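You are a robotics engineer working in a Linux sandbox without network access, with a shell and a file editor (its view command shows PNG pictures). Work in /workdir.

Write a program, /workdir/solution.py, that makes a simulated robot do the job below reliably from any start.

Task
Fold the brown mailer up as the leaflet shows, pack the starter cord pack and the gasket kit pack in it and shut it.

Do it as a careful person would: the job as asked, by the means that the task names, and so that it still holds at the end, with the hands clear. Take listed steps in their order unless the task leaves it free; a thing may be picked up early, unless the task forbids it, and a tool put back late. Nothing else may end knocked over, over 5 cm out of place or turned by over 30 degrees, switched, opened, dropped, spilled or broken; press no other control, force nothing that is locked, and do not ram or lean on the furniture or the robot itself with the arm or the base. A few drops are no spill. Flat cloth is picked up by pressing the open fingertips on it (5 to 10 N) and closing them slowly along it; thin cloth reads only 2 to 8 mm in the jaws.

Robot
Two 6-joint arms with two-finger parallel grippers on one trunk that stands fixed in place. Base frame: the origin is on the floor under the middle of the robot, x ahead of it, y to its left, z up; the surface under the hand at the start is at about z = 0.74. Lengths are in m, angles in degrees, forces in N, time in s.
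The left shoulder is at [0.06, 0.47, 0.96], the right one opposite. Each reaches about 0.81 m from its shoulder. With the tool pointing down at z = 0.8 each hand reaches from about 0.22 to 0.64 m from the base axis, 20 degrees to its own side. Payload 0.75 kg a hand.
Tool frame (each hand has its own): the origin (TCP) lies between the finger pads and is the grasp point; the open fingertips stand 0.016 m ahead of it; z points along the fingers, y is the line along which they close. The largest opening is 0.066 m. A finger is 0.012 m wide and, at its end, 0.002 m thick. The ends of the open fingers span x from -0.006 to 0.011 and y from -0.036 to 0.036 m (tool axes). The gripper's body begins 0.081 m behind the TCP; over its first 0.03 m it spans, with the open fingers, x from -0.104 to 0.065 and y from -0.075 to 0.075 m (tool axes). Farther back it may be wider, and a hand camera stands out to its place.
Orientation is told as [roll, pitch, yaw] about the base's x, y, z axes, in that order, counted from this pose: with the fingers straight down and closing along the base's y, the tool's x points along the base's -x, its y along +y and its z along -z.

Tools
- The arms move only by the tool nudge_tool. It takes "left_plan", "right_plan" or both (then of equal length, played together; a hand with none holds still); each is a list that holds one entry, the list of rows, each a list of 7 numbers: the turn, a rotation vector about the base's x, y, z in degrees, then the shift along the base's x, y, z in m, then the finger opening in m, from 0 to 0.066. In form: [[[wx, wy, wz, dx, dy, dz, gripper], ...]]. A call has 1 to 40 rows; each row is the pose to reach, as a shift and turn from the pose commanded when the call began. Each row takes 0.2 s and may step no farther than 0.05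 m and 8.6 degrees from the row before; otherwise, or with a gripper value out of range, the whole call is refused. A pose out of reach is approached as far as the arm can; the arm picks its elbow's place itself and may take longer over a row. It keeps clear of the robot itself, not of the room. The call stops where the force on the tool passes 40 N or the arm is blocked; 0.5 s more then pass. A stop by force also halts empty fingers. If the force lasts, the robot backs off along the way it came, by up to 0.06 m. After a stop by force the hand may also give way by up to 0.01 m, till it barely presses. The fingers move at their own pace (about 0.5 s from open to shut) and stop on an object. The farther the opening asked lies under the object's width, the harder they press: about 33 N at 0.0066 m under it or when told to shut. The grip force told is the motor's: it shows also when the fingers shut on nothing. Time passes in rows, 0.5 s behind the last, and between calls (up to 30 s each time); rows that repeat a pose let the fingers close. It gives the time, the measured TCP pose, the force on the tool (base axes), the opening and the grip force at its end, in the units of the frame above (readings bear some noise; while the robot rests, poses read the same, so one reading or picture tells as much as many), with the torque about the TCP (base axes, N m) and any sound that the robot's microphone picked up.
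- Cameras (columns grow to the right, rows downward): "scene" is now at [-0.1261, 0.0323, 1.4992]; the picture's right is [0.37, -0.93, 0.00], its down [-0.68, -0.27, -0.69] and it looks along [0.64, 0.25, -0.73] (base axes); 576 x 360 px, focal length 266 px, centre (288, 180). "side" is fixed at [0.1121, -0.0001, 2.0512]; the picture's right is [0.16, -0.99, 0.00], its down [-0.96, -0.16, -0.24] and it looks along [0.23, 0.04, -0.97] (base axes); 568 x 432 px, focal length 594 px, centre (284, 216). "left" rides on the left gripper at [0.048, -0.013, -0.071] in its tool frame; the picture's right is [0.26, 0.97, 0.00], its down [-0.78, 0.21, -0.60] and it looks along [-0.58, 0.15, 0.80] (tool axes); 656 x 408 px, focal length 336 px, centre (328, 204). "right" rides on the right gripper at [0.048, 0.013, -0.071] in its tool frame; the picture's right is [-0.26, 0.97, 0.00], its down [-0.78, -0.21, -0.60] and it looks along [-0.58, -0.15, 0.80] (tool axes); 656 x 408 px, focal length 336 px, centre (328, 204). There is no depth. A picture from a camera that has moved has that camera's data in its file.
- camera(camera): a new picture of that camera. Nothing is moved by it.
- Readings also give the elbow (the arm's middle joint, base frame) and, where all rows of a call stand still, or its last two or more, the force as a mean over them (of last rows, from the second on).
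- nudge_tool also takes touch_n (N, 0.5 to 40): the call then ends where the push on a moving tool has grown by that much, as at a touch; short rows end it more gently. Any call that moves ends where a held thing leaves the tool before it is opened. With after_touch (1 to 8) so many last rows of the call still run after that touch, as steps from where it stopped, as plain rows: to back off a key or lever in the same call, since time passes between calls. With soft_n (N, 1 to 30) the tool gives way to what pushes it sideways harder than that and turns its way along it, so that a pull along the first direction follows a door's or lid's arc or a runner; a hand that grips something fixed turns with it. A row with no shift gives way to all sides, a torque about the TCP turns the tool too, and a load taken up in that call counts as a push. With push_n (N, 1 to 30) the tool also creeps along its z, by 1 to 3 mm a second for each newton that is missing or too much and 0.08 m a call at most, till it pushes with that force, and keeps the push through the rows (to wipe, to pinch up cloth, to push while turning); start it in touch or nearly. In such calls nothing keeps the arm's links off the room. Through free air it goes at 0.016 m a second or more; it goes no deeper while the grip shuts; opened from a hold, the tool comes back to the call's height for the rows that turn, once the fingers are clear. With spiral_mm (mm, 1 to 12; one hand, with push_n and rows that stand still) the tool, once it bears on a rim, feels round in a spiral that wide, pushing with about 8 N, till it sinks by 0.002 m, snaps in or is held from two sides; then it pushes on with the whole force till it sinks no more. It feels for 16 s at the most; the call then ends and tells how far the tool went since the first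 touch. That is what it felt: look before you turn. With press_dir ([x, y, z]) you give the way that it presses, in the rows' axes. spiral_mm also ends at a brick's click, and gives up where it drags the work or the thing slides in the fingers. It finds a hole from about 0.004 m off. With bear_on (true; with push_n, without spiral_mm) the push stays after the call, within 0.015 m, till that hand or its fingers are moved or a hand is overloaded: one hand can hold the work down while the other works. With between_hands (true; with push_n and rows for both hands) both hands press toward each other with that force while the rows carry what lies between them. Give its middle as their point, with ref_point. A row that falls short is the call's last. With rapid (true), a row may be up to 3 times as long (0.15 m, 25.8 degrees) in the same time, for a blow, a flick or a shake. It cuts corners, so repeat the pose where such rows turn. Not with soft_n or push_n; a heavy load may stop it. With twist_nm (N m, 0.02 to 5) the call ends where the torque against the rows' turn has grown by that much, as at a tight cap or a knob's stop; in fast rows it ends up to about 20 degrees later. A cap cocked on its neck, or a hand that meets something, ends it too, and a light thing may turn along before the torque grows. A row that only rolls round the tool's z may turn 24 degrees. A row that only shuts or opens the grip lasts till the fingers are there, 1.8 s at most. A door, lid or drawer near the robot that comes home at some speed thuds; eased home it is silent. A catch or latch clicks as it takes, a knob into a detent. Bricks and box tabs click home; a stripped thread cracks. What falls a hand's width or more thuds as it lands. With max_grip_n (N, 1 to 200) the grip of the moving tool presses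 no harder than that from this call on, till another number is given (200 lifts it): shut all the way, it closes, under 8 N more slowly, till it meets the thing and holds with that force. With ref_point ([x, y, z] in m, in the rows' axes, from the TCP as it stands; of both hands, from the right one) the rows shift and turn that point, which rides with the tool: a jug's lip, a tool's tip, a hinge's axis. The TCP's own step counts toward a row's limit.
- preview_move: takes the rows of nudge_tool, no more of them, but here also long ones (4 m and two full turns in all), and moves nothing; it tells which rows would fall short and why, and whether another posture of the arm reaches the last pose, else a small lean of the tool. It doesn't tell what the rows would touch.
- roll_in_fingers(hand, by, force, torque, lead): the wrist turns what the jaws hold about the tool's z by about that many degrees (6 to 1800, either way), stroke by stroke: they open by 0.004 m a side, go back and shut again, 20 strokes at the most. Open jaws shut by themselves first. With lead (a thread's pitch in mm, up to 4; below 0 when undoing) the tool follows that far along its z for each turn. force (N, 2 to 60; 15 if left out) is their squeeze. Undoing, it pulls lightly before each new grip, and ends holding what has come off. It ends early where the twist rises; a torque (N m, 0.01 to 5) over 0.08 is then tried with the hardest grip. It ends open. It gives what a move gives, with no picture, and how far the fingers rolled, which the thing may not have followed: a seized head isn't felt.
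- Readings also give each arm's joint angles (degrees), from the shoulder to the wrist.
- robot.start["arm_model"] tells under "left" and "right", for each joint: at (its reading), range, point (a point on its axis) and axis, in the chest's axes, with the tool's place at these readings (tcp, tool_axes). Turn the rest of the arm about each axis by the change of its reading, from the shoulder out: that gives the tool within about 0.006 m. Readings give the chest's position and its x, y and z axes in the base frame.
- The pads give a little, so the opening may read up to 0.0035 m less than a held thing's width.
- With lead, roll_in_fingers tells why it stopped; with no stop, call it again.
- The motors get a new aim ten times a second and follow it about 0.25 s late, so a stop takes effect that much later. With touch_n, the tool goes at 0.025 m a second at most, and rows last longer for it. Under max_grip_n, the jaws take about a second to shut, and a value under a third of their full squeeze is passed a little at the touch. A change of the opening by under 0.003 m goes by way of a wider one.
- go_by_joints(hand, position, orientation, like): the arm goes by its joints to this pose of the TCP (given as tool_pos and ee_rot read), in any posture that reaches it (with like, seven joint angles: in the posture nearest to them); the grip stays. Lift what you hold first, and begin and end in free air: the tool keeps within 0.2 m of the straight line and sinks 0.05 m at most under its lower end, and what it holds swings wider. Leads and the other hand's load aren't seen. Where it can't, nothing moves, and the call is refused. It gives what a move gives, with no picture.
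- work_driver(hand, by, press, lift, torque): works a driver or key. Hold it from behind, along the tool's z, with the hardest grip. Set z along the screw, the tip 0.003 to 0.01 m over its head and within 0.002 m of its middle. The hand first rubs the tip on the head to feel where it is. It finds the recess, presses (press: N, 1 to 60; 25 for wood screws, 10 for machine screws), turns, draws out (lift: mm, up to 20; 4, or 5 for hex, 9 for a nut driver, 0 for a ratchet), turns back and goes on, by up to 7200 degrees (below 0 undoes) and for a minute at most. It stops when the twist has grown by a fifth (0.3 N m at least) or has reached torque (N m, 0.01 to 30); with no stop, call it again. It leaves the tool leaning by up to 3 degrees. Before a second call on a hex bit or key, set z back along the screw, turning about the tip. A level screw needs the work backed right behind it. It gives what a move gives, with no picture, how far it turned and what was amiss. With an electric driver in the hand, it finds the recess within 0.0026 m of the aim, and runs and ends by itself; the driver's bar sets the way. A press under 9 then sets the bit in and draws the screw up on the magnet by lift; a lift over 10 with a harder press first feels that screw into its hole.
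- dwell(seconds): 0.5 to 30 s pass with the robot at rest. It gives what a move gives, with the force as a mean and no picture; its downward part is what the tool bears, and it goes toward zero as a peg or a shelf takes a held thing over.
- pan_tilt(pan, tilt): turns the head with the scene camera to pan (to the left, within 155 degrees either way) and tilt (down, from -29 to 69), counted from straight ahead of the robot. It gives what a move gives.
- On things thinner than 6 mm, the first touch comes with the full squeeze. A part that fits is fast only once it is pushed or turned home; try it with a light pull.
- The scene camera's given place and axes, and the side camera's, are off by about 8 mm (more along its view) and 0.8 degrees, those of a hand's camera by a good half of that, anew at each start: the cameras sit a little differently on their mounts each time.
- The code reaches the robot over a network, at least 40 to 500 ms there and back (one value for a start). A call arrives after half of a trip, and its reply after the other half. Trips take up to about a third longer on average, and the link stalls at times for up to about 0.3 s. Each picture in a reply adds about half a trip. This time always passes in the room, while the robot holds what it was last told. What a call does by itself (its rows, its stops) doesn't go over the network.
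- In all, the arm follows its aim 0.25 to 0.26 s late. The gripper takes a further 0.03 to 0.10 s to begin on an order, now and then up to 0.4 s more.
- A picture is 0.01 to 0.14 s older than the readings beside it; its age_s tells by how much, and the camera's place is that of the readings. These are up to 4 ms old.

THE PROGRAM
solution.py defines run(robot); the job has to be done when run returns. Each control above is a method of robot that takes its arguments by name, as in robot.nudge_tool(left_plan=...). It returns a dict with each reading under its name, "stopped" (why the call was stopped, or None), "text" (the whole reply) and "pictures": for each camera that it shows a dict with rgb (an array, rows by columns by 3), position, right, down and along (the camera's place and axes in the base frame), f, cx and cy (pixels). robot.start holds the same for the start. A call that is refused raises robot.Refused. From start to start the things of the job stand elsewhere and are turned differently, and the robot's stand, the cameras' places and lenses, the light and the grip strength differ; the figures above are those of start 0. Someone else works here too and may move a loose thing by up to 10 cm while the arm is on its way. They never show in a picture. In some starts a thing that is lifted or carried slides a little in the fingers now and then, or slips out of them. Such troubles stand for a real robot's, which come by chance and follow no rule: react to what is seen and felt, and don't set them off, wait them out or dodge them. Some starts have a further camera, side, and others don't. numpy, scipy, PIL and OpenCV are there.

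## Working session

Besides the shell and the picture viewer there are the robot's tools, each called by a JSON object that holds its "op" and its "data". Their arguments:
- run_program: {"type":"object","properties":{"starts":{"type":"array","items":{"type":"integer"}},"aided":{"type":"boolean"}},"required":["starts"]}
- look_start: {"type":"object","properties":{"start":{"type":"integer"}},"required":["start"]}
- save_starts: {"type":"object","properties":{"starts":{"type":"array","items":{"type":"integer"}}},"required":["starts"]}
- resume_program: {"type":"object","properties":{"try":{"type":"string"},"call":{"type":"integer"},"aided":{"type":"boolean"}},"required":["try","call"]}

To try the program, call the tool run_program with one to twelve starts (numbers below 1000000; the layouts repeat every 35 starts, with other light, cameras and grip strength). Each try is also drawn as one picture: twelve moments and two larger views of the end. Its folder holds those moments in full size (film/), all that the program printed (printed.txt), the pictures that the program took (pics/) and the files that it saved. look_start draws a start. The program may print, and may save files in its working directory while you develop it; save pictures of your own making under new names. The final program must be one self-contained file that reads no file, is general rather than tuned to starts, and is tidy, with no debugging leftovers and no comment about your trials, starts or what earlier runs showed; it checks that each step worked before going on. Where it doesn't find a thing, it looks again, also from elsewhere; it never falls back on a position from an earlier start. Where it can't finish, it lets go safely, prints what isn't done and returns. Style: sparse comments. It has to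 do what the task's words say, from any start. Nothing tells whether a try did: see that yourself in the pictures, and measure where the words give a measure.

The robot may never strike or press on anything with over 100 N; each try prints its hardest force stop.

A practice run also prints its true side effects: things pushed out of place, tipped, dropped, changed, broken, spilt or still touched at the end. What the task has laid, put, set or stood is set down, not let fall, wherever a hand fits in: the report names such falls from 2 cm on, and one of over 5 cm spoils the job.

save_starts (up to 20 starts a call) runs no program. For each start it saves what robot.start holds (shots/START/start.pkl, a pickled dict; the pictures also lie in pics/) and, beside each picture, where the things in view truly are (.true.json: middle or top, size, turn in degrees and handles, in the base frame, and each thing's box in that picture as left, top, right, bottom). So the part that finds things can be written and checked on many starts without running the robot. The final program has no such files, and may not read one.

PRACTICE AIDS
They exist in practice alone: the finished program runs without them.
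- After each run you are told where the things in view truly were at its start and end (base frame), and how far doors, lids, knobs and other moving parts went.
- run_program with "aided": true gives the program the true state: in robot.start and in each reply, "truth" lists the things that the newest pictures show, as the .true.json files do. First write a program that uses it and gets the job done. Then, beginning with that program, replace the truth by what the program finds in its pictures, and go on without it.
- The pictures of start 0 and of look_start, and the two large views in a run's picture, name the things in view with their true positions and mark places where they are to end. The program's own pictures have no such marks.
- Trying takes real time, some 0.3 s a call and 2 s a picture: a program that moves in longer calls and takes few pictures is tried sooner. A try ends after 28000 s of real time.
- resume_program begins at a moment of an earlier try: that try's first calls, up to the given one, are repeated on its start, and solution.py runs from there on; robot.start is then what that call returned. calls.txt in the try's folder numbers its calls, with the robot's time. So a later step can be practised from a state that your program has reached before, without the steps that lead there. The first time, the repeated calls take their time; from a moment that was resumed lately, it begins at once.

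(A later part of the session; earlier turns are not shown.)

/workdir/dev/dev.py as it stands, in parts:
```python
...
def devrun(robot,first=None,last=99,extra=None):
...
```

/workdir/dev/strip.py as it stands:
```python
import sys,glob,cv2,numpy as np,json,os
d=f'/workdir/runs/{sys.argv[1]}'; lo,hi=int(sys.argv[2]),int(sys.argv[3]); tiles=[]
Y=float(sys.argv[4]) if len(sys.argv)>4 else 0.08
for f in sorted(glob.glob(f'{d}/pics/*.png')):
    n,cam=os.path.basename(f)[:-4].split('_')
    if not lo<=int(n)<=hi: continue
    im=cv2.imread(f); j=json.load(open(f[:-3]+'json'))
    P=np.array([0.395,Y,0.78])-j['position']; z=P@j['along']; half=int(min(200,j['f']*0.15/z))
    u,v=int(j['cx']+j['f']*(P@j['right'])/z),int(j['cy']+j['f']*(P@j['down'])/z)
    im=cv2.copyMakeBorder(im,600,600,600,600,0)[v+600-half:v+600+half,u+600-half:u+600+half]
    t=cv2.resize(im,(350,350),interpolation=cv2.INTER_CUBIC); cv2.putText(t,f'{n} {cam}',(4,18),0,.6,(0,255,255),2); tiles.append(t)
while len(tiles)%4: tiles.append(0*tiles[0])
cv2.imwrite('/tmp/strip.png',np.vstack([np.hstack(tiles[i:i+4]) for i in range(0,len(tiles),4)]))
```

```bash
cd /workdir/dev; python3 strip.py 095_start21022 504 572 0.0; cp /tmp/strip.png /tmp/strip_a.png; cat dev.py; cat b.sh; cat e40.py; sed -n '/def observe(/,/def hold(/p' job.py | head -150
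```

```text
import sys, builtins, pickle, glob, traceback
_out = open('out.txt', 'w')
def print(*a, **k):
    builtins.print(*a, **k, file=_out, flush=True)
np.set_printoptions(suppress=True,linewidth=200)
SHORT = {'front wall':'front','back wall':'back','lid':'lid','tuck flap':'tuck'}
for _s,_S in (('left','L'),('right','R')):
    SHORT.update({_s+' front ear':'fear'+_S,_s+' back ear':'bear'+_S,_s+' outer wall':'outer'+_S,_s+' wall top':'top'+_S,_s+' inner wall':'inner'+_S,_s+' lid wing':'wing'+_S})
class Proxy:
    def __init__(p,robot):
        p.robot,p.start,p.Refused,p.log,p.job=robot,robot.start,robot.Refused,[],None
        p.T=dict(A={},B=None,packs={},C=np.eye(4),step=0,tilt=0,fresh={}); p.tag=None; p.take(robot.start)
    def take(p,r):
        for t in r.get('truth') or []:
            n=t['name']
            if 'now' in t: k=SHORT.get(n[13:],n); p.T['A'][k]=t['now']; p.T['fresh'][k]=len(p.log)
            if n=='brown mailer': p.T['B']=flat(*t['centre'][:2],t['yaw']+90); p.T['tilt']=t['tilt']
            for s,m in ((1,'starter cord pack'),(-1,'gasket kit pack')):
                if n==m: p.T['packs'][s]=flat(*t['centre'][:2],t['yaw'],t['centre'][2]); p.T['fresh'][s]=t['tilt']
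    def snap(p):
        j=p.job
        if j and p.log: p.log[-1]['state']=pickle.dumps(({k:v for k,v in j.__dict__.items() if k not in('rig','arms','views')},{h:a.__dict__ for h,a in j.rig.arms.items()},{k:v for k,v in j.rig.__dict__.items() if k not in('robot','arms','r','look')},p.T))
    def __getattr__(p,name):
        def call(**kw):
            p.snap()
            try: r=getattr(p.robot,name)(**kw)
            except p.Refused as e: print(f'#{len(p.log)} REFUSED',name,str(e)[:100]); raise
            p.log.append(dict({**(p.job.rig.r if name=='camera' else {}),**r},cam=kw.get('camera'),tag=p.tag)); p.take(r)
            if name!='camera': p.log[-1].pop('pictures',0)
            else: c=kw['camera']; p.log[-1]['pictures']={c:{**r['pictures'][c],'rgb':cv2.imencode('.png',np.asarray(r['pictures'][c]['rgb'],np.uint8))[1]}}
            if r.get('stopped') or 'out of reach' in r['text']: print(f'#{len(p.log)} STOP',(r['stopped'] or 'out of reach')[:110])
            if 'click' in r['text'].partition('heard:')[2] and name!='nudge_tool': print(f'#{len(p.log)} click',name)
            if 'thud' in r['text'].partition('heard:')[2]: print(f'#{len(p.log)} THUD')
            return r
        return call
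    def save(p):
        p.snap(); P=[(i,e['pictures'][e['cam']]) for i,e in enumerate(p.log) if e.get('cam') and 'pictures' in e]
        for k in range(0,len(P),60): pickle.dump(dict(P[k:k+60]),open(f'pics{k//60}.pkl','wb'))
        pickle.dump([{k:v for k,v in e.items() if k!='pictures'} for e in p.log],open('lite.pkl','wb'))
def fest(a):
    J=jacobian(a.name,a.q)[:3]; return np.linalg.solve(J@np.diag(1/SPRING)@J.T,a.aim[:3,3]-a.at[:3,3])
_f=lambda v,n=0:'('+','.join(f'%.{n}f'%x for x in v)+')'
def _st(j,s,tag='',f=0):
    p=j.rig.robot; T=p.T; a=j.arms[s]; r=j.rig.r
    tip=apply(inv(j.B),j.tip(s,f))*1000+[0,0,1.5]; last=p.__dict__.setdefault('last',{})
    ch=' '.join(f'{k}={v:.0f}' for k,v in sorted(T['A'].items()) if abs(v-last.get(k,0))>1.5); last.update({k:v for k,v in T['A'].items() if abs(v-last.get(k,0))>1.5})
    box='' if T['B'] is None else 'box'+_f(place(inv(j.B)@T['C']@T['B'])*[1e3,1e3,1])+(f" t{T['tilt']}" if T['tilt'] else '')
    print(f'#{len(p.log)}',tag,a.name[0],'tip',_f(tip),'push',_f(j.B[:3,:3].T@fest(a)),'F%.0f'%np.linalg.norm(r[a.name+'_ft_force']),'g%.0f'%(a.gap*1000),box,ch,'click'*r['text'].partition('heard:')[2].count('click'))
Bench.st=_st
_follow,_observe,_spot=follow,Bench.observe,Bench.spot
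def follow(*a,**k):
    globals()['_fit']=f=_follow(*a,**k); return f
def _obs(j,*doubt,**k):
    p=j.rig.robot; T=p.T; fr=sys._getframe(1); tag=p.tag=fr.f_code.co_name+':'+fr.f_back.f_code.co_name; T['doubt']=doubt; T['thorough']=k.get('thorough'); old=dict(j.angles); look=j.rig.look; n0=len(p.log)
    def looked(*c):
        V=look(*c); del j.rig.look; p.snap(); p.log[-1]['before']=p.log[-1]['state']; p.log[-1]['ncam']=len(c); p.tag=None; return V
    j.rig.look=looked; globals()['_fit']=None
    try: _observe(j,*doubt,**k)
    finally:
        f=_fit or Fit([],j.B,j.angles).rated(); err=''; j.rig.__dict__.pop('look',0)
        if T['B'] is not None:
            e=place(inv(T['C']@T['B'])@f.B)*[1e3,1e3,1]
            if np.hypot(*e[:2])>2.5 or abs(e[2])>1.3: err=' ERR'+_f(e,1)
            err+=''.join(f' ERR:{h}={v:.0f}' for h,v in T['A'].items() if h in f.angles and T['fresh'][h]>n0 and abs(v-f.angles[h])>(8 if h[:3] in('top','inn','fea','bea') else 4))
        print(f'#{len(p.log)} OBS',tag,_f(place(f.B)*[1e3,1e3,1]),f'{f.share:.2f}',' '.join(f'{h}={v:.0f}' for h,v in f.angles.items() if abs(v-old[h])>2.5 or h in doubt or h[:3] in('top','inn') and 'outer'+h[-1] in doubt),*f.suspects,err)
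def _sp(j,s,**k):
    old=j.packs.get(s); ok=_spot(j,s,**k); T=j.rig.robot.T; P=j.packs.get(s)
    err=ok and s in T['packs'] and np.linalg.norm((T['C']@T['packs'][s]-P)[:2,3])>.009
    if err or not ok and sys._getframe(1).f_code.co_name!='until' or ok and(old is None or apart(old,P)[0]>.01): print('   pack',s,ok and _f(place(P)*[1e3,1e3,1]),'ERR'+_f(place(T['C']@T['packs'][s])*[1e3,1e3,1]) if err else '')
    return ok
Bench.observe,Bench.spot=_obs,_sp
def devrun(robot,first=None,last=99,extra=None):
    p=Proxy(robot); j=p.job=Packer(Rig(p))
    if robot.start['time']>0:
        n,k=open('/workdir/dev/resume.txt').read().split()[:2]
        p.log=pickle.load(open(f'/workdir/runs/{n}/lite.pkl','rb'))[:int(k)]
        J,A,R,p.T=pickle.loads(p.log[-1]['state']); j.__dict__.update(J); j.rig.__dict__.update(R); p.take(robot.start)
        for h in HANDS: j.rig.arms[h].__dict__.update(A[h],q=j.rig.arms[h].q)
        print('resumed',n,k,robot.start['time'],p.log[-1]['time'])
        for h,a in j.rig.arms.items(): j.rig.command(h,a.cmd)
    try:
        if extra: extra(j)
        for i,(name,step) in enumerate(j.steps()):
            if (p.T['step'] if first is None else first)<=i<=last:
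                p.T['step']=i; print(f'== #{len(p.log)} {i} {name} t={j.rig.r["time"]:.0f}'); step()
                if i==0 and p.T['B'] is not None: p.T['C']=j.B@inv(p.T['B'])
        else: print('DONE',j.rig.r['time'])
    except Exception:
        print('FAILED',' < '.join(f'{f.name}:{f.lineno}' for f in traceback.extract_tb(sys.exc_info()[2])[::-1][:6]),repr(sys.exc_info()[1]))
    finally: p.save()
#!/bin/bash
cd /workdir/dev; ./build.sh kin.py model.py see.py track.py arm.py plan.py job.py main.py dev.py "$@"
def run(robot):
    devrun(robot,first=3,last=3)
    def observe(self, *creases, thorough=False):
        """Measures the mailer anew; the given creases may have gone anywhere."""
        scene, *views = self.rig.look("scene", *(h for s, h in NAME.items() if s not in self.holding))
        fit = follow(views + [scene] * (self.rig.scene is not None), self.B, self.angles, creases, thorough)
        if fit.share < 0.53:
            raise Failed("the mailer doesn't look as expected")
        self.B, self.angles, self.views = fit.B, fit.angles, fit.views
        if self.rig.scene is None and register(scene, placed(self.B, self.angles), 4) is not None:
            self.rig.scene = scene.pose
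            self.views.append(self.rig.locate(scene))

    def spot(self, s, anywhere=False):
        """Measures a pack anew in the newest views; tells whether it was seen."""
        guess, far = (flat(0.42, 0.25 * s, 0, TABLE + 0.01), 0.32) if anywhere else (self.packs[s], 0.13)
        P = find_pack(self.views, s, guess, placed(self.B, self.angles), far)
        if P is not None:
            self.packs[s] = P
        return P is not None

    def search(self, s):
        for posture in (REST, OWN_SIDE, *LOOKOUTS[1:]):
            with suppress(Failed):
                self.rest(-s)
                self.rest(s, posture=posture)
                self.observe()
                if s in self.packs and self.spot(s) or self.spot(s, anywhere=True):
                    return
        raise Failed("a pack is nowhere in sight")

    def confirm(self):
        """Makes sure, just before a touch, that the mailer is still where it was."""
        before = place(self.B)
        self.observe()
        if not self.near(before, 0.008, 3):
            raise Failed("the mailer has been moved")

    def review(self, *creases, thorough=False):
        """Looks at the mailer with the free hands out of the way, then if need be with both, then from elsewhere."""
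        for again, posture in enumerate((REST, *LOOKOUTS)):
            try:
                self.rest(*(s for s in NAME if again or s not in self.holding), posture=posture)
                return self.observe(*creases, thorough=thorough or again > 0)
            except Failed:
                continue
        raise Failed("the mailer can't be made out")

    def let_go(self, s):
        if s in self.holding:
            T = self.holding.pop(s)
            self.go(s, [shift(T, 0.006 * UP), back_off(T, 0.09)], step=0.02)

    def rest(self, *sides, posture=REST):
        for s in sides:
            if np.abs(self.arms[s].q - posture).max() > 4 or self.arms[s].grip < OPEN:
                self.fly(s, posture)
                self.go(s, self.arms[s].aim, OPEN)

    def hold(self, s, p, R):Traceback (most recent call last):
  File "/workdir/dev/strip.py", line 11, in <module>
    t=cv2.resize(im,(350,350),interpolation=cv2.INTER_CUBIC); cv2.putText(t,f'{n} {cam}',(4,18),0,.6,(0,255,255),2); tiles.append(t)
cv2.error: OpenCV(4.12.0) /io/opencv/modules/imgproc/src/resize.cpp:4208: error: (-215:Assertion failed) !ssize.empty() in function 'resize'
```

View /tmp/strip_a.png

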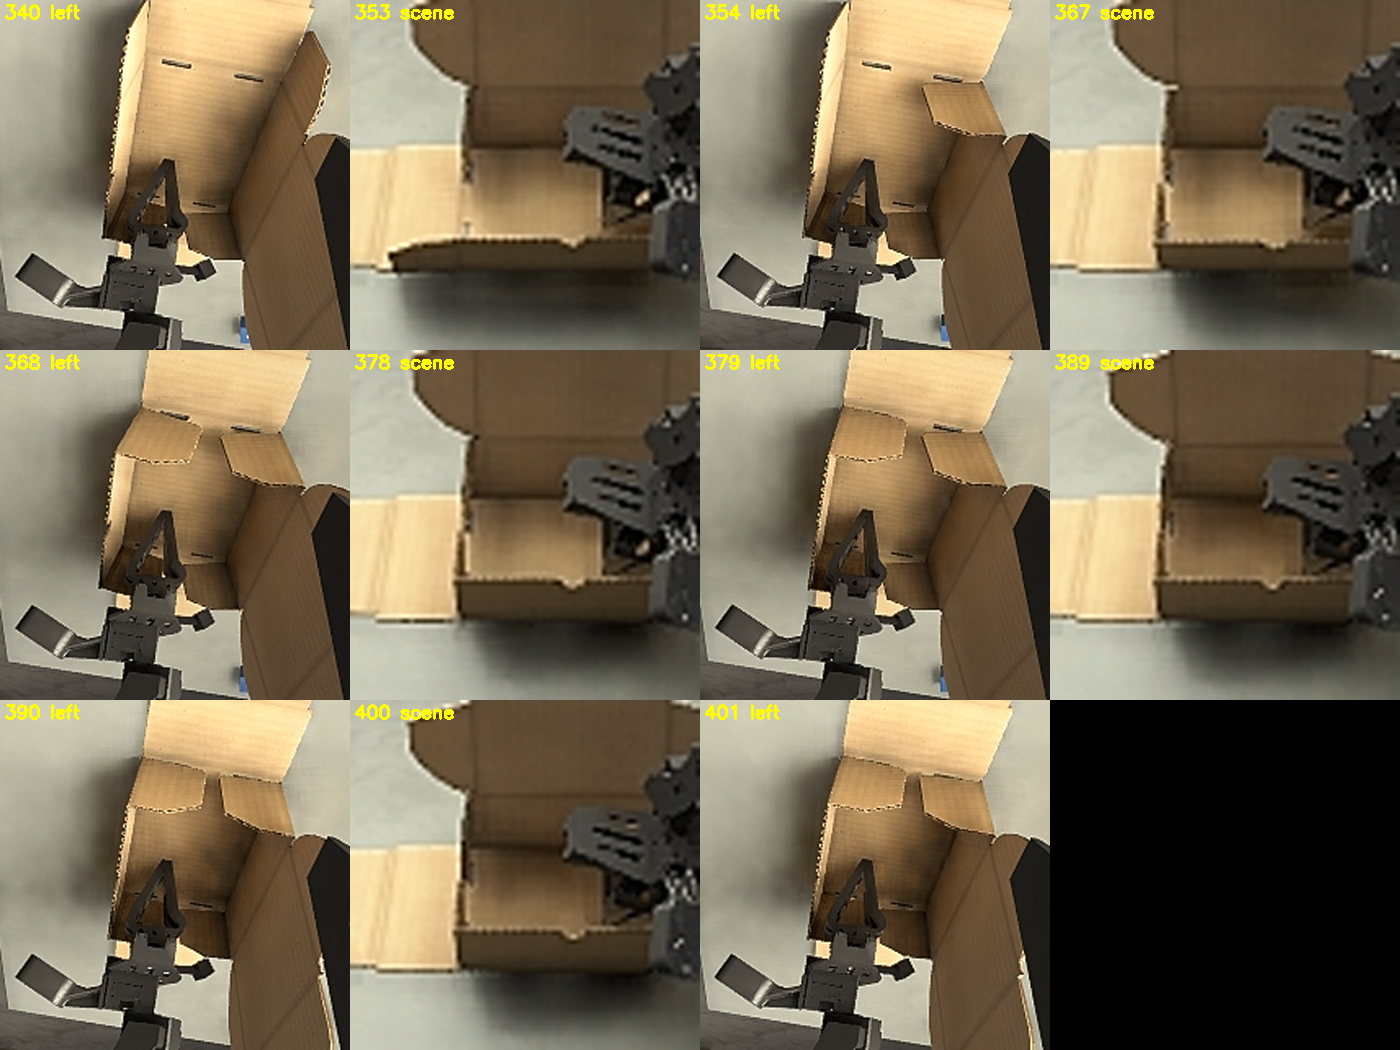

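```bash
cd /workdir/dev; cat > full.py <<'E'
import sys,glob,cv2,numpy as np,os
d=f'/workdir/runs/{sys.argv[1]}'; tiles=[]
for n in sys.argv[2:]:
    f=glob.glob(f'{d}/pics/{int(n):03d}_*.png')[0]; im=cv2.imread(f)
    if 'scene' in f: im=im[230:360,184:392]
    t=cv2.resize(im,(520,324),interpolation=cv2.INTER_CUBIC); cv2.putText(t,os.path.basename(f),(4,18),0,.6,(0,255,255),2); tiles.append(t)
while len(tiles)%3: tiles.append(0*tiles[0])
cv2.imwrite('/tmp/full.png',np.vstack([np.hstack(tiles[i:i+3]) for i in range(0,len(tiles),3)]))
E
python3 full.py 095_start21022 513 514 515 523 524 525 541 542 543 549 550 551 565 566 567; sed -n '470,506p' ../runs/095_start21022/calls.txt | tr '\n' ';'
```

```text
470 942.8 s camera;471 943.0 s camera;472 943.3 s camera;473 945.5 s nudge_tool;474 946.9 s nudge_tool;475 948.0 s nudge_tool;476 957.6 s nudge_tool;477 965.7 s nudge_tool;478 966.8 s dwell;479 967.0 s camera;480 967.2 s camera;481 967.4 s camera;482 970.4 s nudge_tool;483 972.7 s nudge_tool;484 973.9 s nudge_tool;485 975.4 s nudge_tool;486 979.6 s nudge_tool;487 981.0 s nudge_tool;488 982.1 s dwell;489 982.2 s camera;490 982.5 s camera;491 982.7 s camera;492 991.2 s nudge_tool;493 992.3 s dwell;494 992.5 s camera;495 992.7 s camera;496 992.9 s camera;497 995.0 s nudge_tool;498 996.4 s nudge_tool;499 999.9 s nudge_tool;500 1004.5 s dwell;501 1006.8 s nudge_tool;502 1008.0 s nudge_tool;503 1009.1 s nudge_tool;504 1015.6 s nudge_tool;505 1017.0 s nudge_tool;506 1018.1 s dwell;
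```

View /tmp/full.png

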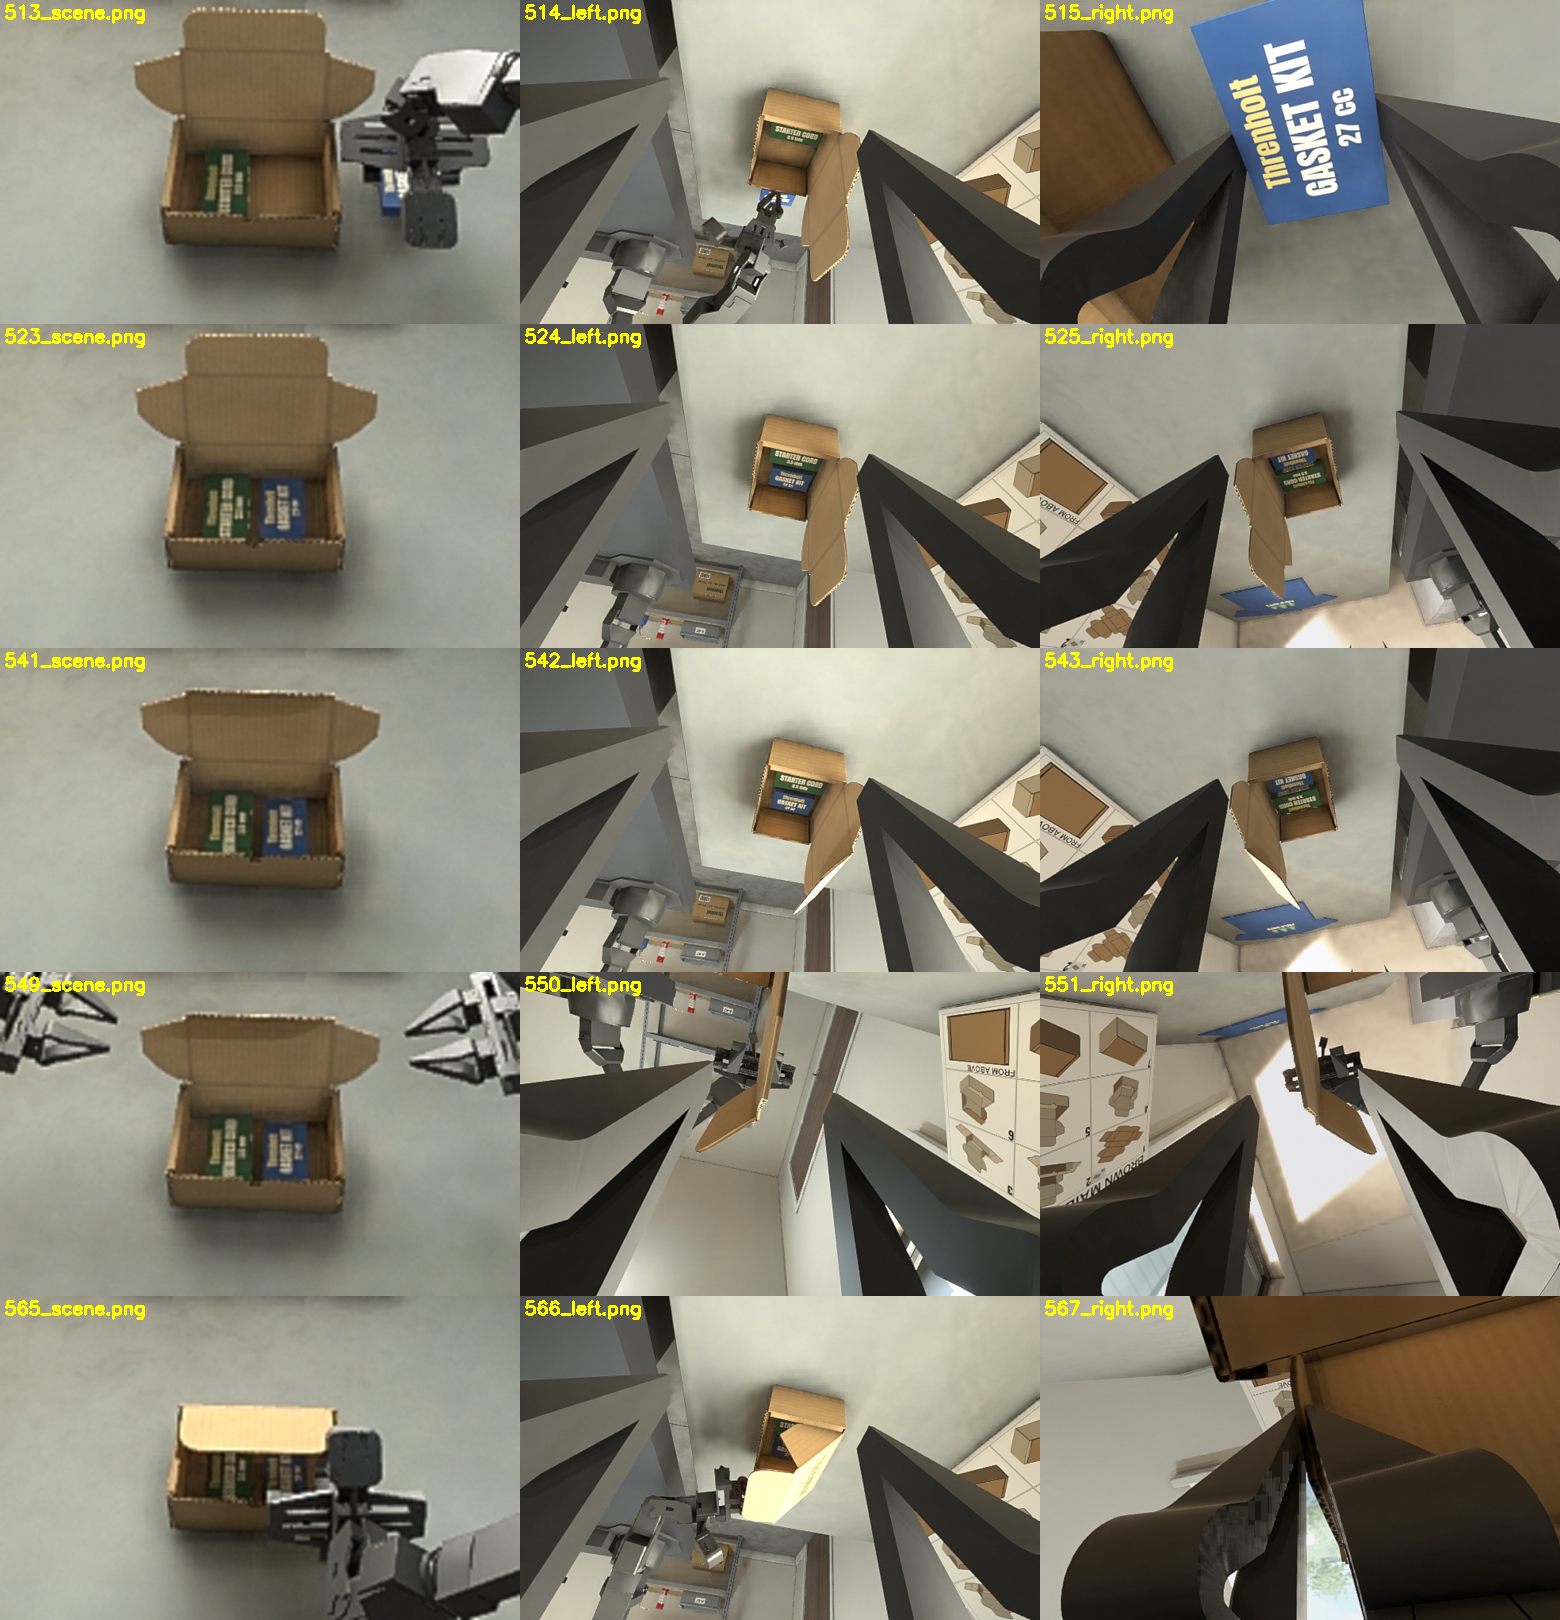

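```bash
cd /workdir/dev; python3 full.py 095_start21022 565 566 567 570 571 572 589 590 591 594 595 596; cat e38.py; ls ../runs | tail -22; grep -h -A22 "== .* shut the lid" ../runs/084_start20005/out.txt ../runs/084_start20013/out.txt | cut -c1-200; sed -n '/def shut(/,$p' job.py
```

```text
def run(robot):
    devrun(robot,last=6)
090_start17522
091_start17513
092_start14008
092_start17501
092_start17509
092_start17513
092_start17522
092_start3506
093_start17501
094_start17501
095_start17502
095_start17505
095_start17511
095_start17514
095_start17517
095_start17520
095_start17523
095_start17526
095_start17529
095_start17532
095_start21013
095_start21022
== #495 11 shut the lid t=1054
#503 OBS confirm:wings (389,4,0) 0.72  
#505 gripped l tip (67,118,123) push (-1,0,-0) F7 g2 box(5,-1,0) lid=4 
#505 gripped r tip (66,-118,122) push (-0,-0,0) F6 g2 box(5,-1,0)  
#507 pushed l tip (31,75,124) push (-5,-2,2) F16 g5 box(5,-1,-1) t1 wingL=98 wingR=96 
#507 pushed r tip (29,-77,123) push (-0,5,1) F19 g5 box(5,-1,-1) t1  
#509 eased l tip (-6,84,84) push (2,-1,-1) F13 g4 box(5,1,0) wingL=87 wingR=87 
#509 eased r tip (-5,-83,84) push (-1,-2,0) F11 g2 box(5,1,0)  
#511 left wing l tip (-54,94,85) push (1,-1,0) F11 g26 box(6,1,1) lid=38 
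#519 OBS wings:shut (395,7,1) 0.78 lid=38 
#524 OBS confirm:shut (396,6,1) 0.83  
#525 astride(np.float64(37.625350455726405), np.float64(59.2640903439659)) l tip (-15,22,137) push (-1,-2,-2) F18 g66 box(-1,-2,0) back=90 tuck=63 
#527 left wing r tip (-59,-87,81) push (-1,-0,1) F12 g26 box(-1,-2,0)  
#532 astride(70, 101) l tip (-32,18,78) push (-1,1,0) F9 g51 box(4,-3,-1) front=85 lid=72 tuck=99 wingL=89 
#533 astride(72,) l tip (-45,19,89) push (-0,-0,-1) F13 g66 box(-1,-1,0)  
#534 astride(98,) l tip (-48,17,66) push (2,-5,-11) F17 g66 box(-1,-3,0) lid=92 tuck=88 wingR=89 
#536 astride(75,) l tip (-48,19,81) push (-1,2,3) F8 g66 box(-2,-2,1)  
#543 OBS review:until (394,5,2) 0.81 front=84 lid=93 wingL=85 wingR=90 
DONE 1151.3
--
== #468 11 shut the lid t=950
#470 REFUSED go_by_joints it found no way there; nothing moved
#477 OBS confirm:wings (386,1,-1) 0.76  
#479 gripped l tip (68,118,122) push (-0,0,0) F7 g2 box(6,-1,0) lid=4 
#479 gripped r tip (69,-118,122) push (-1,-1,1) F8 g2 box(6,-1,0)  
#481 pushed l tip (31,76,124) push (-2,-4,2) F17 g5 box(6,-1,-1) t1 lid=2 wingL=96 wingR=96 
#481 pushed r tip (31,-75,124) push (-2,4,2) F17 g5 box(6,-1,-1) t1  
#483 eased l tip (-5,82,84) push (2,-0,-1) F15 g4 box(4,-0,-1) wingL=87 wingR=87 
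#483 eased r tip (-4,-83,85) push (0,-1,-1) F7 g2 box(4,-0,-1)  
#485 left wing l tip (-51,94,87) push (-0,-0,1) F13 g26 box(4,-0,0) lid=38 
#493 OBS wings:shut (390,2,-0) 0.73 lid=37 
#498 OBS confirm:shut (391,2,-0) 0.79  
#499 astride(np.float64(37.398456328734895), np.float64(61.281380284722125)) l tip (-13,20,137) push (-0,-1,-1) F21 g66 box(-1,-3,-0) back=88 tuck=63 
#501 left wing r tip (-58,-89,82) push (0,1,0) F13 g27 box(-1,-3,-0)  
#506 astride(70, 101) l tip (-33,18,80) push (2,-1,-2) F5 g48 box(1,-3,-0) lid=71 tuck=99 wingL=89 wingR=89 
#507 astride(72,) l tip (-43,19,90) push (-0,-0,-1) F13 g66 box(-1,-2,-0)  
#508 astride(98,) l tip (-46,18,64) push (2,-4,-8) F13 g66 box(-1,-3,-0) lid=93 tuck=86 
#510 astride(75,) l tip (-47,20,81) push (-0,1,3) F6 g66 box(-1,-3,-0)  
#517 OBS review:until (389,-0,0) 0.70 lid=94 wingL=80 wingR=89  ERR:wingL=89
DONE 1041.4
    def shut(self):
        """Leads the wings and then the tuck flap into the mailer, and presses the lid home."""

        def through(*steps):
            self.go(1, *zip(*[self.astride(*x) for x in steps]), step=0.005, turn=4, hold=1)
            self.st(1, f"astride{steps[-1]}")

        held = self.angles["lid"] < 30
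        if held:
            self.wings()
        self.rest(1)
        lid, tuck = self.angles["lid"], self.angles["tuck"]
        if lid < 66:
            self.fly(1, self.astride(lid, tuck, 0.04)[0], OPEN)
            self.confirm()
            through((lid, tuck, 0.008), (lid, tuck + 4))
            if held:
                self.leave_wing(-1, 87)
                self.rest(-1)
            turning = [(min(lid + more, 52), max(tuck, t)) for more, t in ((4, 70), (8, 80), (10, 92), (12, 103))]
            through(*turning, (60, 103), (66, 103), (70, 101))
        else:
            self.fly(1, self.astride(lid, off=0.04)[0], OPEN)
            self.confirm()
        through((max(lid, 72),))
        through(*[(t,) for t in (80, 88, 94, 98) if t > lid])
        self.rig.wait(10)
        through((88,), (75,))
        self.go(1, shift(self.arms[1].aim, 0.05 * UP))
        self.B = self.B @ flat(-0.002, 0, 0, 0)
        self.angles.update(back=89.5, lid=92, tuck=86, wingL=89, wingR=89)
```

View /tmp/full.png

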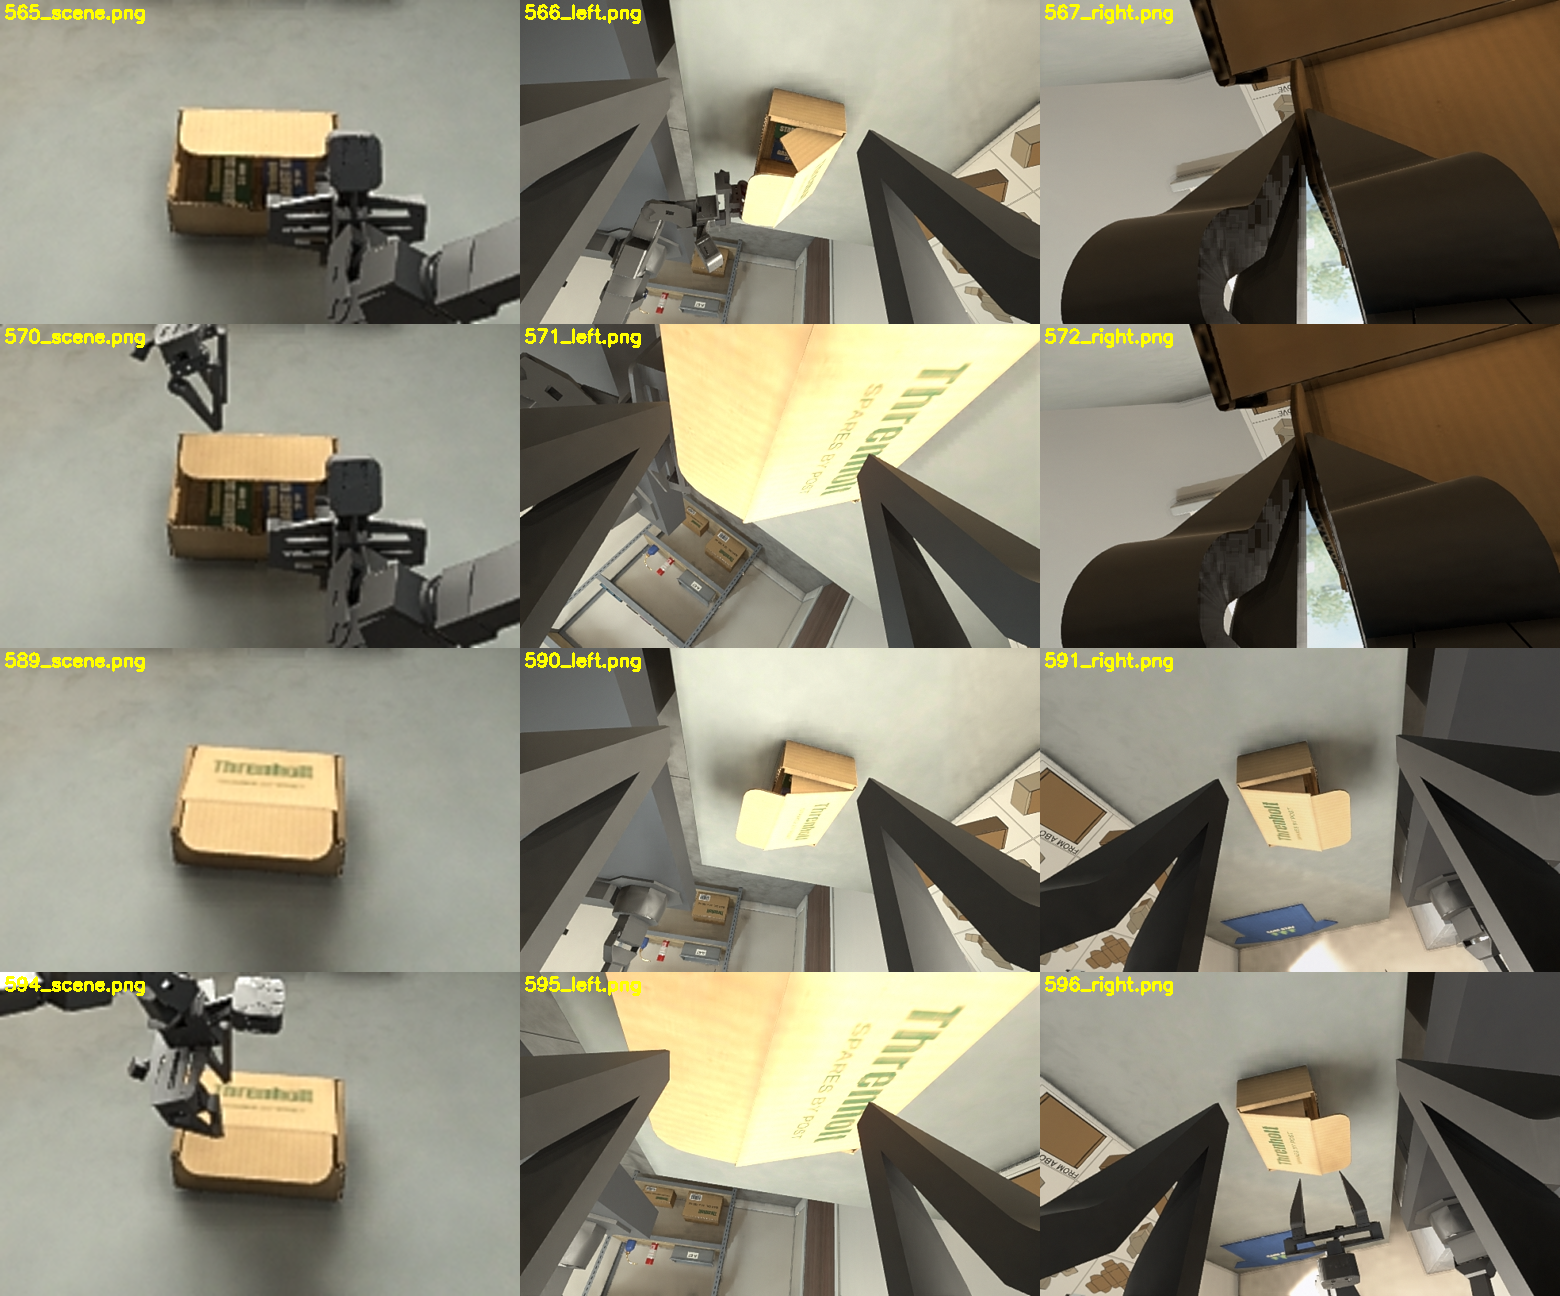

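```bash
cd /workdir/dev; cat > e41.py <<'E'
def run(robot):
    devrun(robot)
E
./b.sh e41.py; sed -n '/def grasps\|def pick\|def take/,/def drag(/p' job.py | head -150; grep -n "def " job.py arm.py plan.py
```

```text
    def pick(self, s):
        """Grips the pack of side s, and gives the hand's pose."""
        for _ in range(5):
            before, gap = self.packs[s], PACKS[s][1] + 0.011 if self.in_mailer(s) else OPEN
            T, free = self.roomiest(s, [before @ flat(0, 0, a, 0) @ GRASP for a in (0, 180)], gap)
            self.st(s, f"room {free:.3f}")
            if free < -0.014:
                self.draw_out(s)
                self.search(s)
                continue
            self.fly(s, shift(T, 0.06 * UP), gap)
            self.observe()
            if not self.spot(s):
                self.search(s)
            elif np.linalg.norm((before - self.packs[s])[:3, 3]) < 0.015:
                break
        else:
            raise Failed("the pack isn't where it was")
        T = min((self.packs[s] @ flat(0, 0, a, 0) @ GRASP for a in (0, 180)), key=lambda other: apart(other, T)[1])
        self.go(s, [shift(T, 0.04 * UP), T], step=0.012)
        self.go(s, T, 0, hold=3)
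        self.st(s, "gripped")
        if abs(self.arms[s].gap - PACKS[s][1]) > 0.007:
            raise Failed("the fingers missed the pack")
        self.packs[s], self.carried = T @ inv(GRASP), s
        return T

    def set_down(self, s, P, rise, grasp=GRASP):
        self.go(s, P @ grasp, step=0.012, hold=1)
        self.st(s, "down")
        self.go(s, P @ grasp, PACKS[s][1] + 0.007, hold=2)
        self.packs[s], self.carried = P, None
        self.go(s, shift(P @ grasp, rise * UP), step=0.02)

    def put_back(self, s):
        arm, above = self.arms[s], shift(self.packs[s] @ GRASP, 0.02 * UP)
        if arm.at[2, 3] > above[2, 3] + 0.01 or self.in_mailer(s):
            self.go(s, shift(arm.aim, max(0, TABLE + 0.11 - arm.aim[2, 3]) * UP))
            self.fly(s, shift(above, 0.07 * UP), load=0.055)
        else:
            self.fly(s, above)
        self.set_down(s, self.packs[s], 0.06)

    def park(self, s, x, y):
        """Moves a pack out of the way, just clear of the table."""
        self.go(s, shift(self.pick(s), 0.014 * UP), step=0.01)
        goal = flat(x, y, 180, self.packs[s][2, 3])
        self.go(s, shift(goal @ GRASP, 0.014 * UP), by_joints=True)
        self.set_down(s, goal, 0.05)

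    def pack(self, s):
        """Carries the pack of side s low to that side of the mailer, lifts it over the wall and sets it down."""
        arm, T = self.arms[s], self.pick(s)
        inside, before = self.in_mailer(s), place(self.B)
        self.go(s, shift(T, 0.02 * UP), step=0.01)
        for _ in range(0 if inside else 3):
            before, beside = place(self.B), shift(self.B @ SPOT[s] @ GRASP, 0.135 * self.way(0, s) + 0.018 * UP)
            if (arm.at - self.B)[:3, 3] @ self.way(0, s) > 0.14:
                self.fly(s, beside)
            else:
                self.go(s, shift(arm.aim, 0.07 * UP))
                self.fly(s, beside, load=0.055)
            self.observe()
            if self.near(before, 0.02, 8):
                break
        P, share, _ = (arm.at @ inv(GRASP), 1, 0) if inside else fit_pack(self.views, s, arm.at @ inv(GRASP), placed(self.B, self.angles), HELD)
        slid, turned = apart(P, arm.at @ inv(GRASP))
        self.st(s, f"held {share:.2f} {slid:.4f} {turned:.1f}")
        if arm.gap < 0.04 or share < 0.6 or slid > 0.014 or turned > 12:
            raise Failed("the pack has slipped")
        grasp = inv(P) @ arm.at
        above = shift(self.B @ SPOT[s] @ grasp, (0.018 if inside else 0.075) * UP)
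        self.go(s, [shift(arm.aim, (above - arm.aim)[2, 3] * UP), above], step=0.02)
        self.set_down(s, self.B @ SPOT[s], 0.08, grasp)
        self.laid.add(s)

    def crease_tuck(self, s=1):
        """Bends the tuck flap over by a twist of the wrist, bearing down so that the mailer stays put."""

        def T(t):
            R = tool([-cos(60), -s * sin(60), 0], [0, 0, s])
            return self.B @ fold({**self.angles, "lid": -0.1 * t, "tuck": t})["tuck"] @ pose(np.array([266, 52 * s, 0]) / 1000, R)

        self.fly(s, back_off(T(0), 0.06), 0.045)
        self.confirm()
        self.go(s, T(0), step=0.015)
        self.go(s, T(0), 0, hold=3)
        self.st(s, "gripped")
        self.go(s, [self.arms[s].pressing(T(t), -6 * UP) for t in np.linspace(0, 108, 15)[1:]])
        self.st(s, "twisted")
        self.rig.wait(4)
        self.go(s, [T(t) for t in np.linspace(108, 60, 5)[1:]])
        self.go(s, T(60), 0.03, hold=2)
        self.go(s, back_off(T(60), 0.06))
        self.st(s, "off")
        self.angles["tuck"] = 58

    def by_wing(self, s, lid, wing, yaw, push=0, down=0):
        gap = 0.002 + 0.02 * np.tan(np.radians(max(wing - yaw, 0)))
        p = self.on("wing" + SIDE[s], 178, 118 * s, -2.2, lid=lid, **{"wing" + SIDE[s]: wing})
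        d = self.way(sin(yaw), -s * cos(yaw))
        R = tool(d * sin(72) - UP * cos(72), np.cross(UP, d))
        T = tip_at(p, R, gap, s)
        return self.arms[s].pressing(T, push * self.way(0, -s) - down * UP) if push or down else T

    def astride(self, lid, tuck=None, off=0):
        """The left hand's pose and opening with one fingertip on the lid and the other on the tuck flap, or level ahead of it."""
        P = self.on("lid", 193.3, 15, -1.5, lid=lid)
        Q = P - OPEN * self.way(1, 0) if tuck is None else self.on("tuck", 265.3, 15, -1.5, lid=lid, tuck=tuck)
        y = unit(P - Q)
        R = tool(np.cross(y, self.way(0, -1)) * cos(22) + self.way(0, -1) * sin(22), y)
        return back_off(pose((P + Q) / 2 - R @ [-0.0015, 0, 0.0156], R), off), min(OPEN, np.linalg.norm(P - Q))

    def wings(self):
        """Leads both wings down into the mailer; the right hand keeps its hold."""
        T, lid, first = self.by_wing, self.angles["lid"], {s: self.angles["wing" + SIDE[s]] for s in NAME}

        def folding(s, t):
            wing = first[s] + (82 - first[s]) * t
            return T(s, lid * (1 - t), wing, wing)

        for s in NAME:
            self.fly(s, back_off(folding(s, 0), 0.05), 0.04, flip=True)
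        self.confirm()
        self.both(lambda s: folding(s, 0), step=0.015)
        self.both(lambda s: folding(s, 0), 0, hold=3)
        self.st(1, "gripped"), self.st(-1, "gripped")
        self.both(lambda s: [folding(s, t) for t in np.linspace(0, 1, 9)[1:]])
        self.both(lambda s: [T(s, 0, 88, 82, 3), T(s, 0, 94, 82, 6)], step=0.003, hold=2, max_grip_n=10)
        self.st(1, "pushed"), self.st(-1, "pushed")
        self.both(lambda s: [T(s, t, 94, 82, 6, 2) for t in np.linspace(0, 44, 13)[1:]], step=0.005, hold=1)
        self.both(lambda s: T(s, 44, 87, 82.5 - 4.5 * s, 0, 2), step=0.004, hold=2)
        self.st(1, "eased"), self.st(-1, "eased")
        self.leave_wing(1, 78)
        self.B = self.B @ flat(0.004, 0, 0, 0)
        self.angles.update(back=89, lid=38, wingL=87, wingR=87)
        self.rest(1)
        self.observe("lid")
        if not 28 < self.angles["lid"] < 50:
            raise Failed("the wings didn't go in")

    def leave_wing(self, s, yaw):
        T = self.by_wing(s, 44, 87, yaw)
        self.go(s, T, 0.026, hold=3, max_grip_n=200)
        self.go(s, shift(T, -0.05 * self.way(sin(yaw), -s * cos(yaw))), step=0.015)
        self.st(s, "left wing")

    def shut(self):
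        """Leads the wings and then the tuck flap into the mailer, and presses the lid home."""

job.py:21:def cos(a):
job.py:25:def sin(a):
job.py:29:def leaning(way, tilt, camera):
job.py:36:def tip_at(p, R, gap=0.0, finger=0):
job.py:40:def back_off(T, d):
job.py:44:def ear_of(e, s):
job.py:51:    def __init__(self, rig):
job.py:56:    def point(self, x, y, z):
job.py:59:    def way(self, x, y):
job.py:62:    def on(self, panel, x, y, z=0, **angles):
job.py:65:    def tip(self, s, finger=0):
job.py:68:    def near(self, goal, far, turn):
job.py:72:    def go(self, s, poses, grip=None, **options):
job.py:76:    def both(self, poses, grip=None, **options):
job.py:80:    def room(self, s, without):
job.py:86:    def fly(self, s, T, grip=None, load=None, flip=False):
job.py:99:    def observe(self, *creases, thorough=False):
job.py:110:    def spot(self, s, anywhere=False):
job.py:118:    def search(self, s):
job.py:128:    def confirm(self):
job.py:135:    def review(self, *creases, thorough=False):
job.py:145:    def let_go(self, s):
job.py:150:    def rest(self, *sides, posture=REST):
job.py:156:    def hold(self, s, p, R):
job.py:165:    def eased(self, s, p, R):
job.py:170:    def find_blank(self):
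job.py:185:    def tour(self, s):
job.py:197:    def calibrated(self, views):
job.py:211:    def survey(self):
job.py:224:    def lift(self, s, edge, d, length, camera, force):
job.py:229:        def T(p, push=0, down=0):
job.py:244:    def drag(self, goal):
job.py:249:        def touch(s, spot, f, z):
job.py:253:        def margin(s, spot):
job.py:258:        def T(s, f, z, force=0):
job.py:273:    def wall(self, e, s, start, goal):
job.py:277:        def handle(B, t, bend=None):
job.py:282:        def under(y, z):
job.py:285:        def at(t):
job.py:336:    def slide(self, s, goal):
job.py:351:    def hold_inside(self, s):
job.py:357:    def ear(self, e, s):
job.py:362:        def T(t):
job.py:378:    def straighten(self, e, s):
job.py:383:        def T(t):
job.py:400:    def on_flap(self, s, angles, depth, tilt=24, gap=0.0, force=0, off=0):
job.py:411:    def flap(self, s):
job.py:414:    def side(self, s, clicks):
job.py:418:        def begin(depth, gap=0.0):
job.py:424:        def through(steps, **options):
job.py:428:        def expect(*angles):
job.py:474:    def astride_side(self, s, tilt, z, gap=0.01):
job.py:479:    def pinch(self, s, clicks):
job.py:507:    def roomiest(self, s, poses, gap):
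job.py:519:    def in_mailer(self, s):
job.py:522:    def draw_out(self, s):
job.py:534:    def pick(self, s):
job.py:561:    def set_down(self, s, P, rise, grasp=GRASP):
job.py:568:    def put_back(self, s):
job.py:577:    def park(self, s, x, y):
job.py:584:    def pack(self, s):
job.py:610:    def crease_tuck(self, s=1):
job.py:613:        def T(t):
job.py:631:    def by_wing(self, s, lid, wing, yaw, push=0, down=0):
job.py:639:    def astride(self, lid, tuck=None, off=0):
job.py:647:    def wings(self):
job.py:651:        def folding(s, t):
job.py:675:    def leave_wing(self, s, yaw):
job.py:681:    def shut(self):
job.py:684:        def through(*steps):
arm.py:12:def between(A, B, t):
arm.py:17:def apart(A, B):
arm.py:21:def shift(T, d):
arm.py:25:def tool(z, y):
arm.py:31:def sag(q):
arm.py:40:    def __init__(self, name):
arm.py:48:    def stand(self, errors=None):
arm.py:53:    def true(self, q, errors=None):
arm.py:57:    def joints_for(self, T, flip=None):
arm.py:63:    def reaches(self, T, flip=None):
arm.py:70:    def pressing(self, T, force):
arm.py:76:    def at(self):
arm.py:83:    def __init__(self, robot):
arm.py:90:    def told(self, h):
arm.py:93:    def note(self, reply):
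arm.py:103:    def look(self, *cameras):
arm.py:111:    def locate(self, view):
arm.py:131:    def head(self, pan, tilt):
arm.py:135:    def wait(self, seconds):
arm.py:138:    def command(self, h, C, flip=None):
arm.py:147:    def jump(self, h, q, splits=2):
arm.py:157:    def commands(self, h, poses):
arm.py:168:    def move(self, step=0.03, turn=7.0, hold=0, grip=None, by_joints=False, **options):
arm.py:206:    def send(self, rows, options):
arm.py:223:def calibrate(arms, sights, blank):
arm.py:229:    def misses(x):
arm.py:233:    def cost(x):
plan.py:9:def spheres(arm, Q, gap, jaws=True):
plan.py:25:    def __init__(self, frames, balls):
plan.py:28:    def clearance(self, C, r):
plan.py:37:    def route(self, arm, goal, gap, load=None):
plan.py:40:        def free(Q):
plan.py:49:        def cost(a, b):
```

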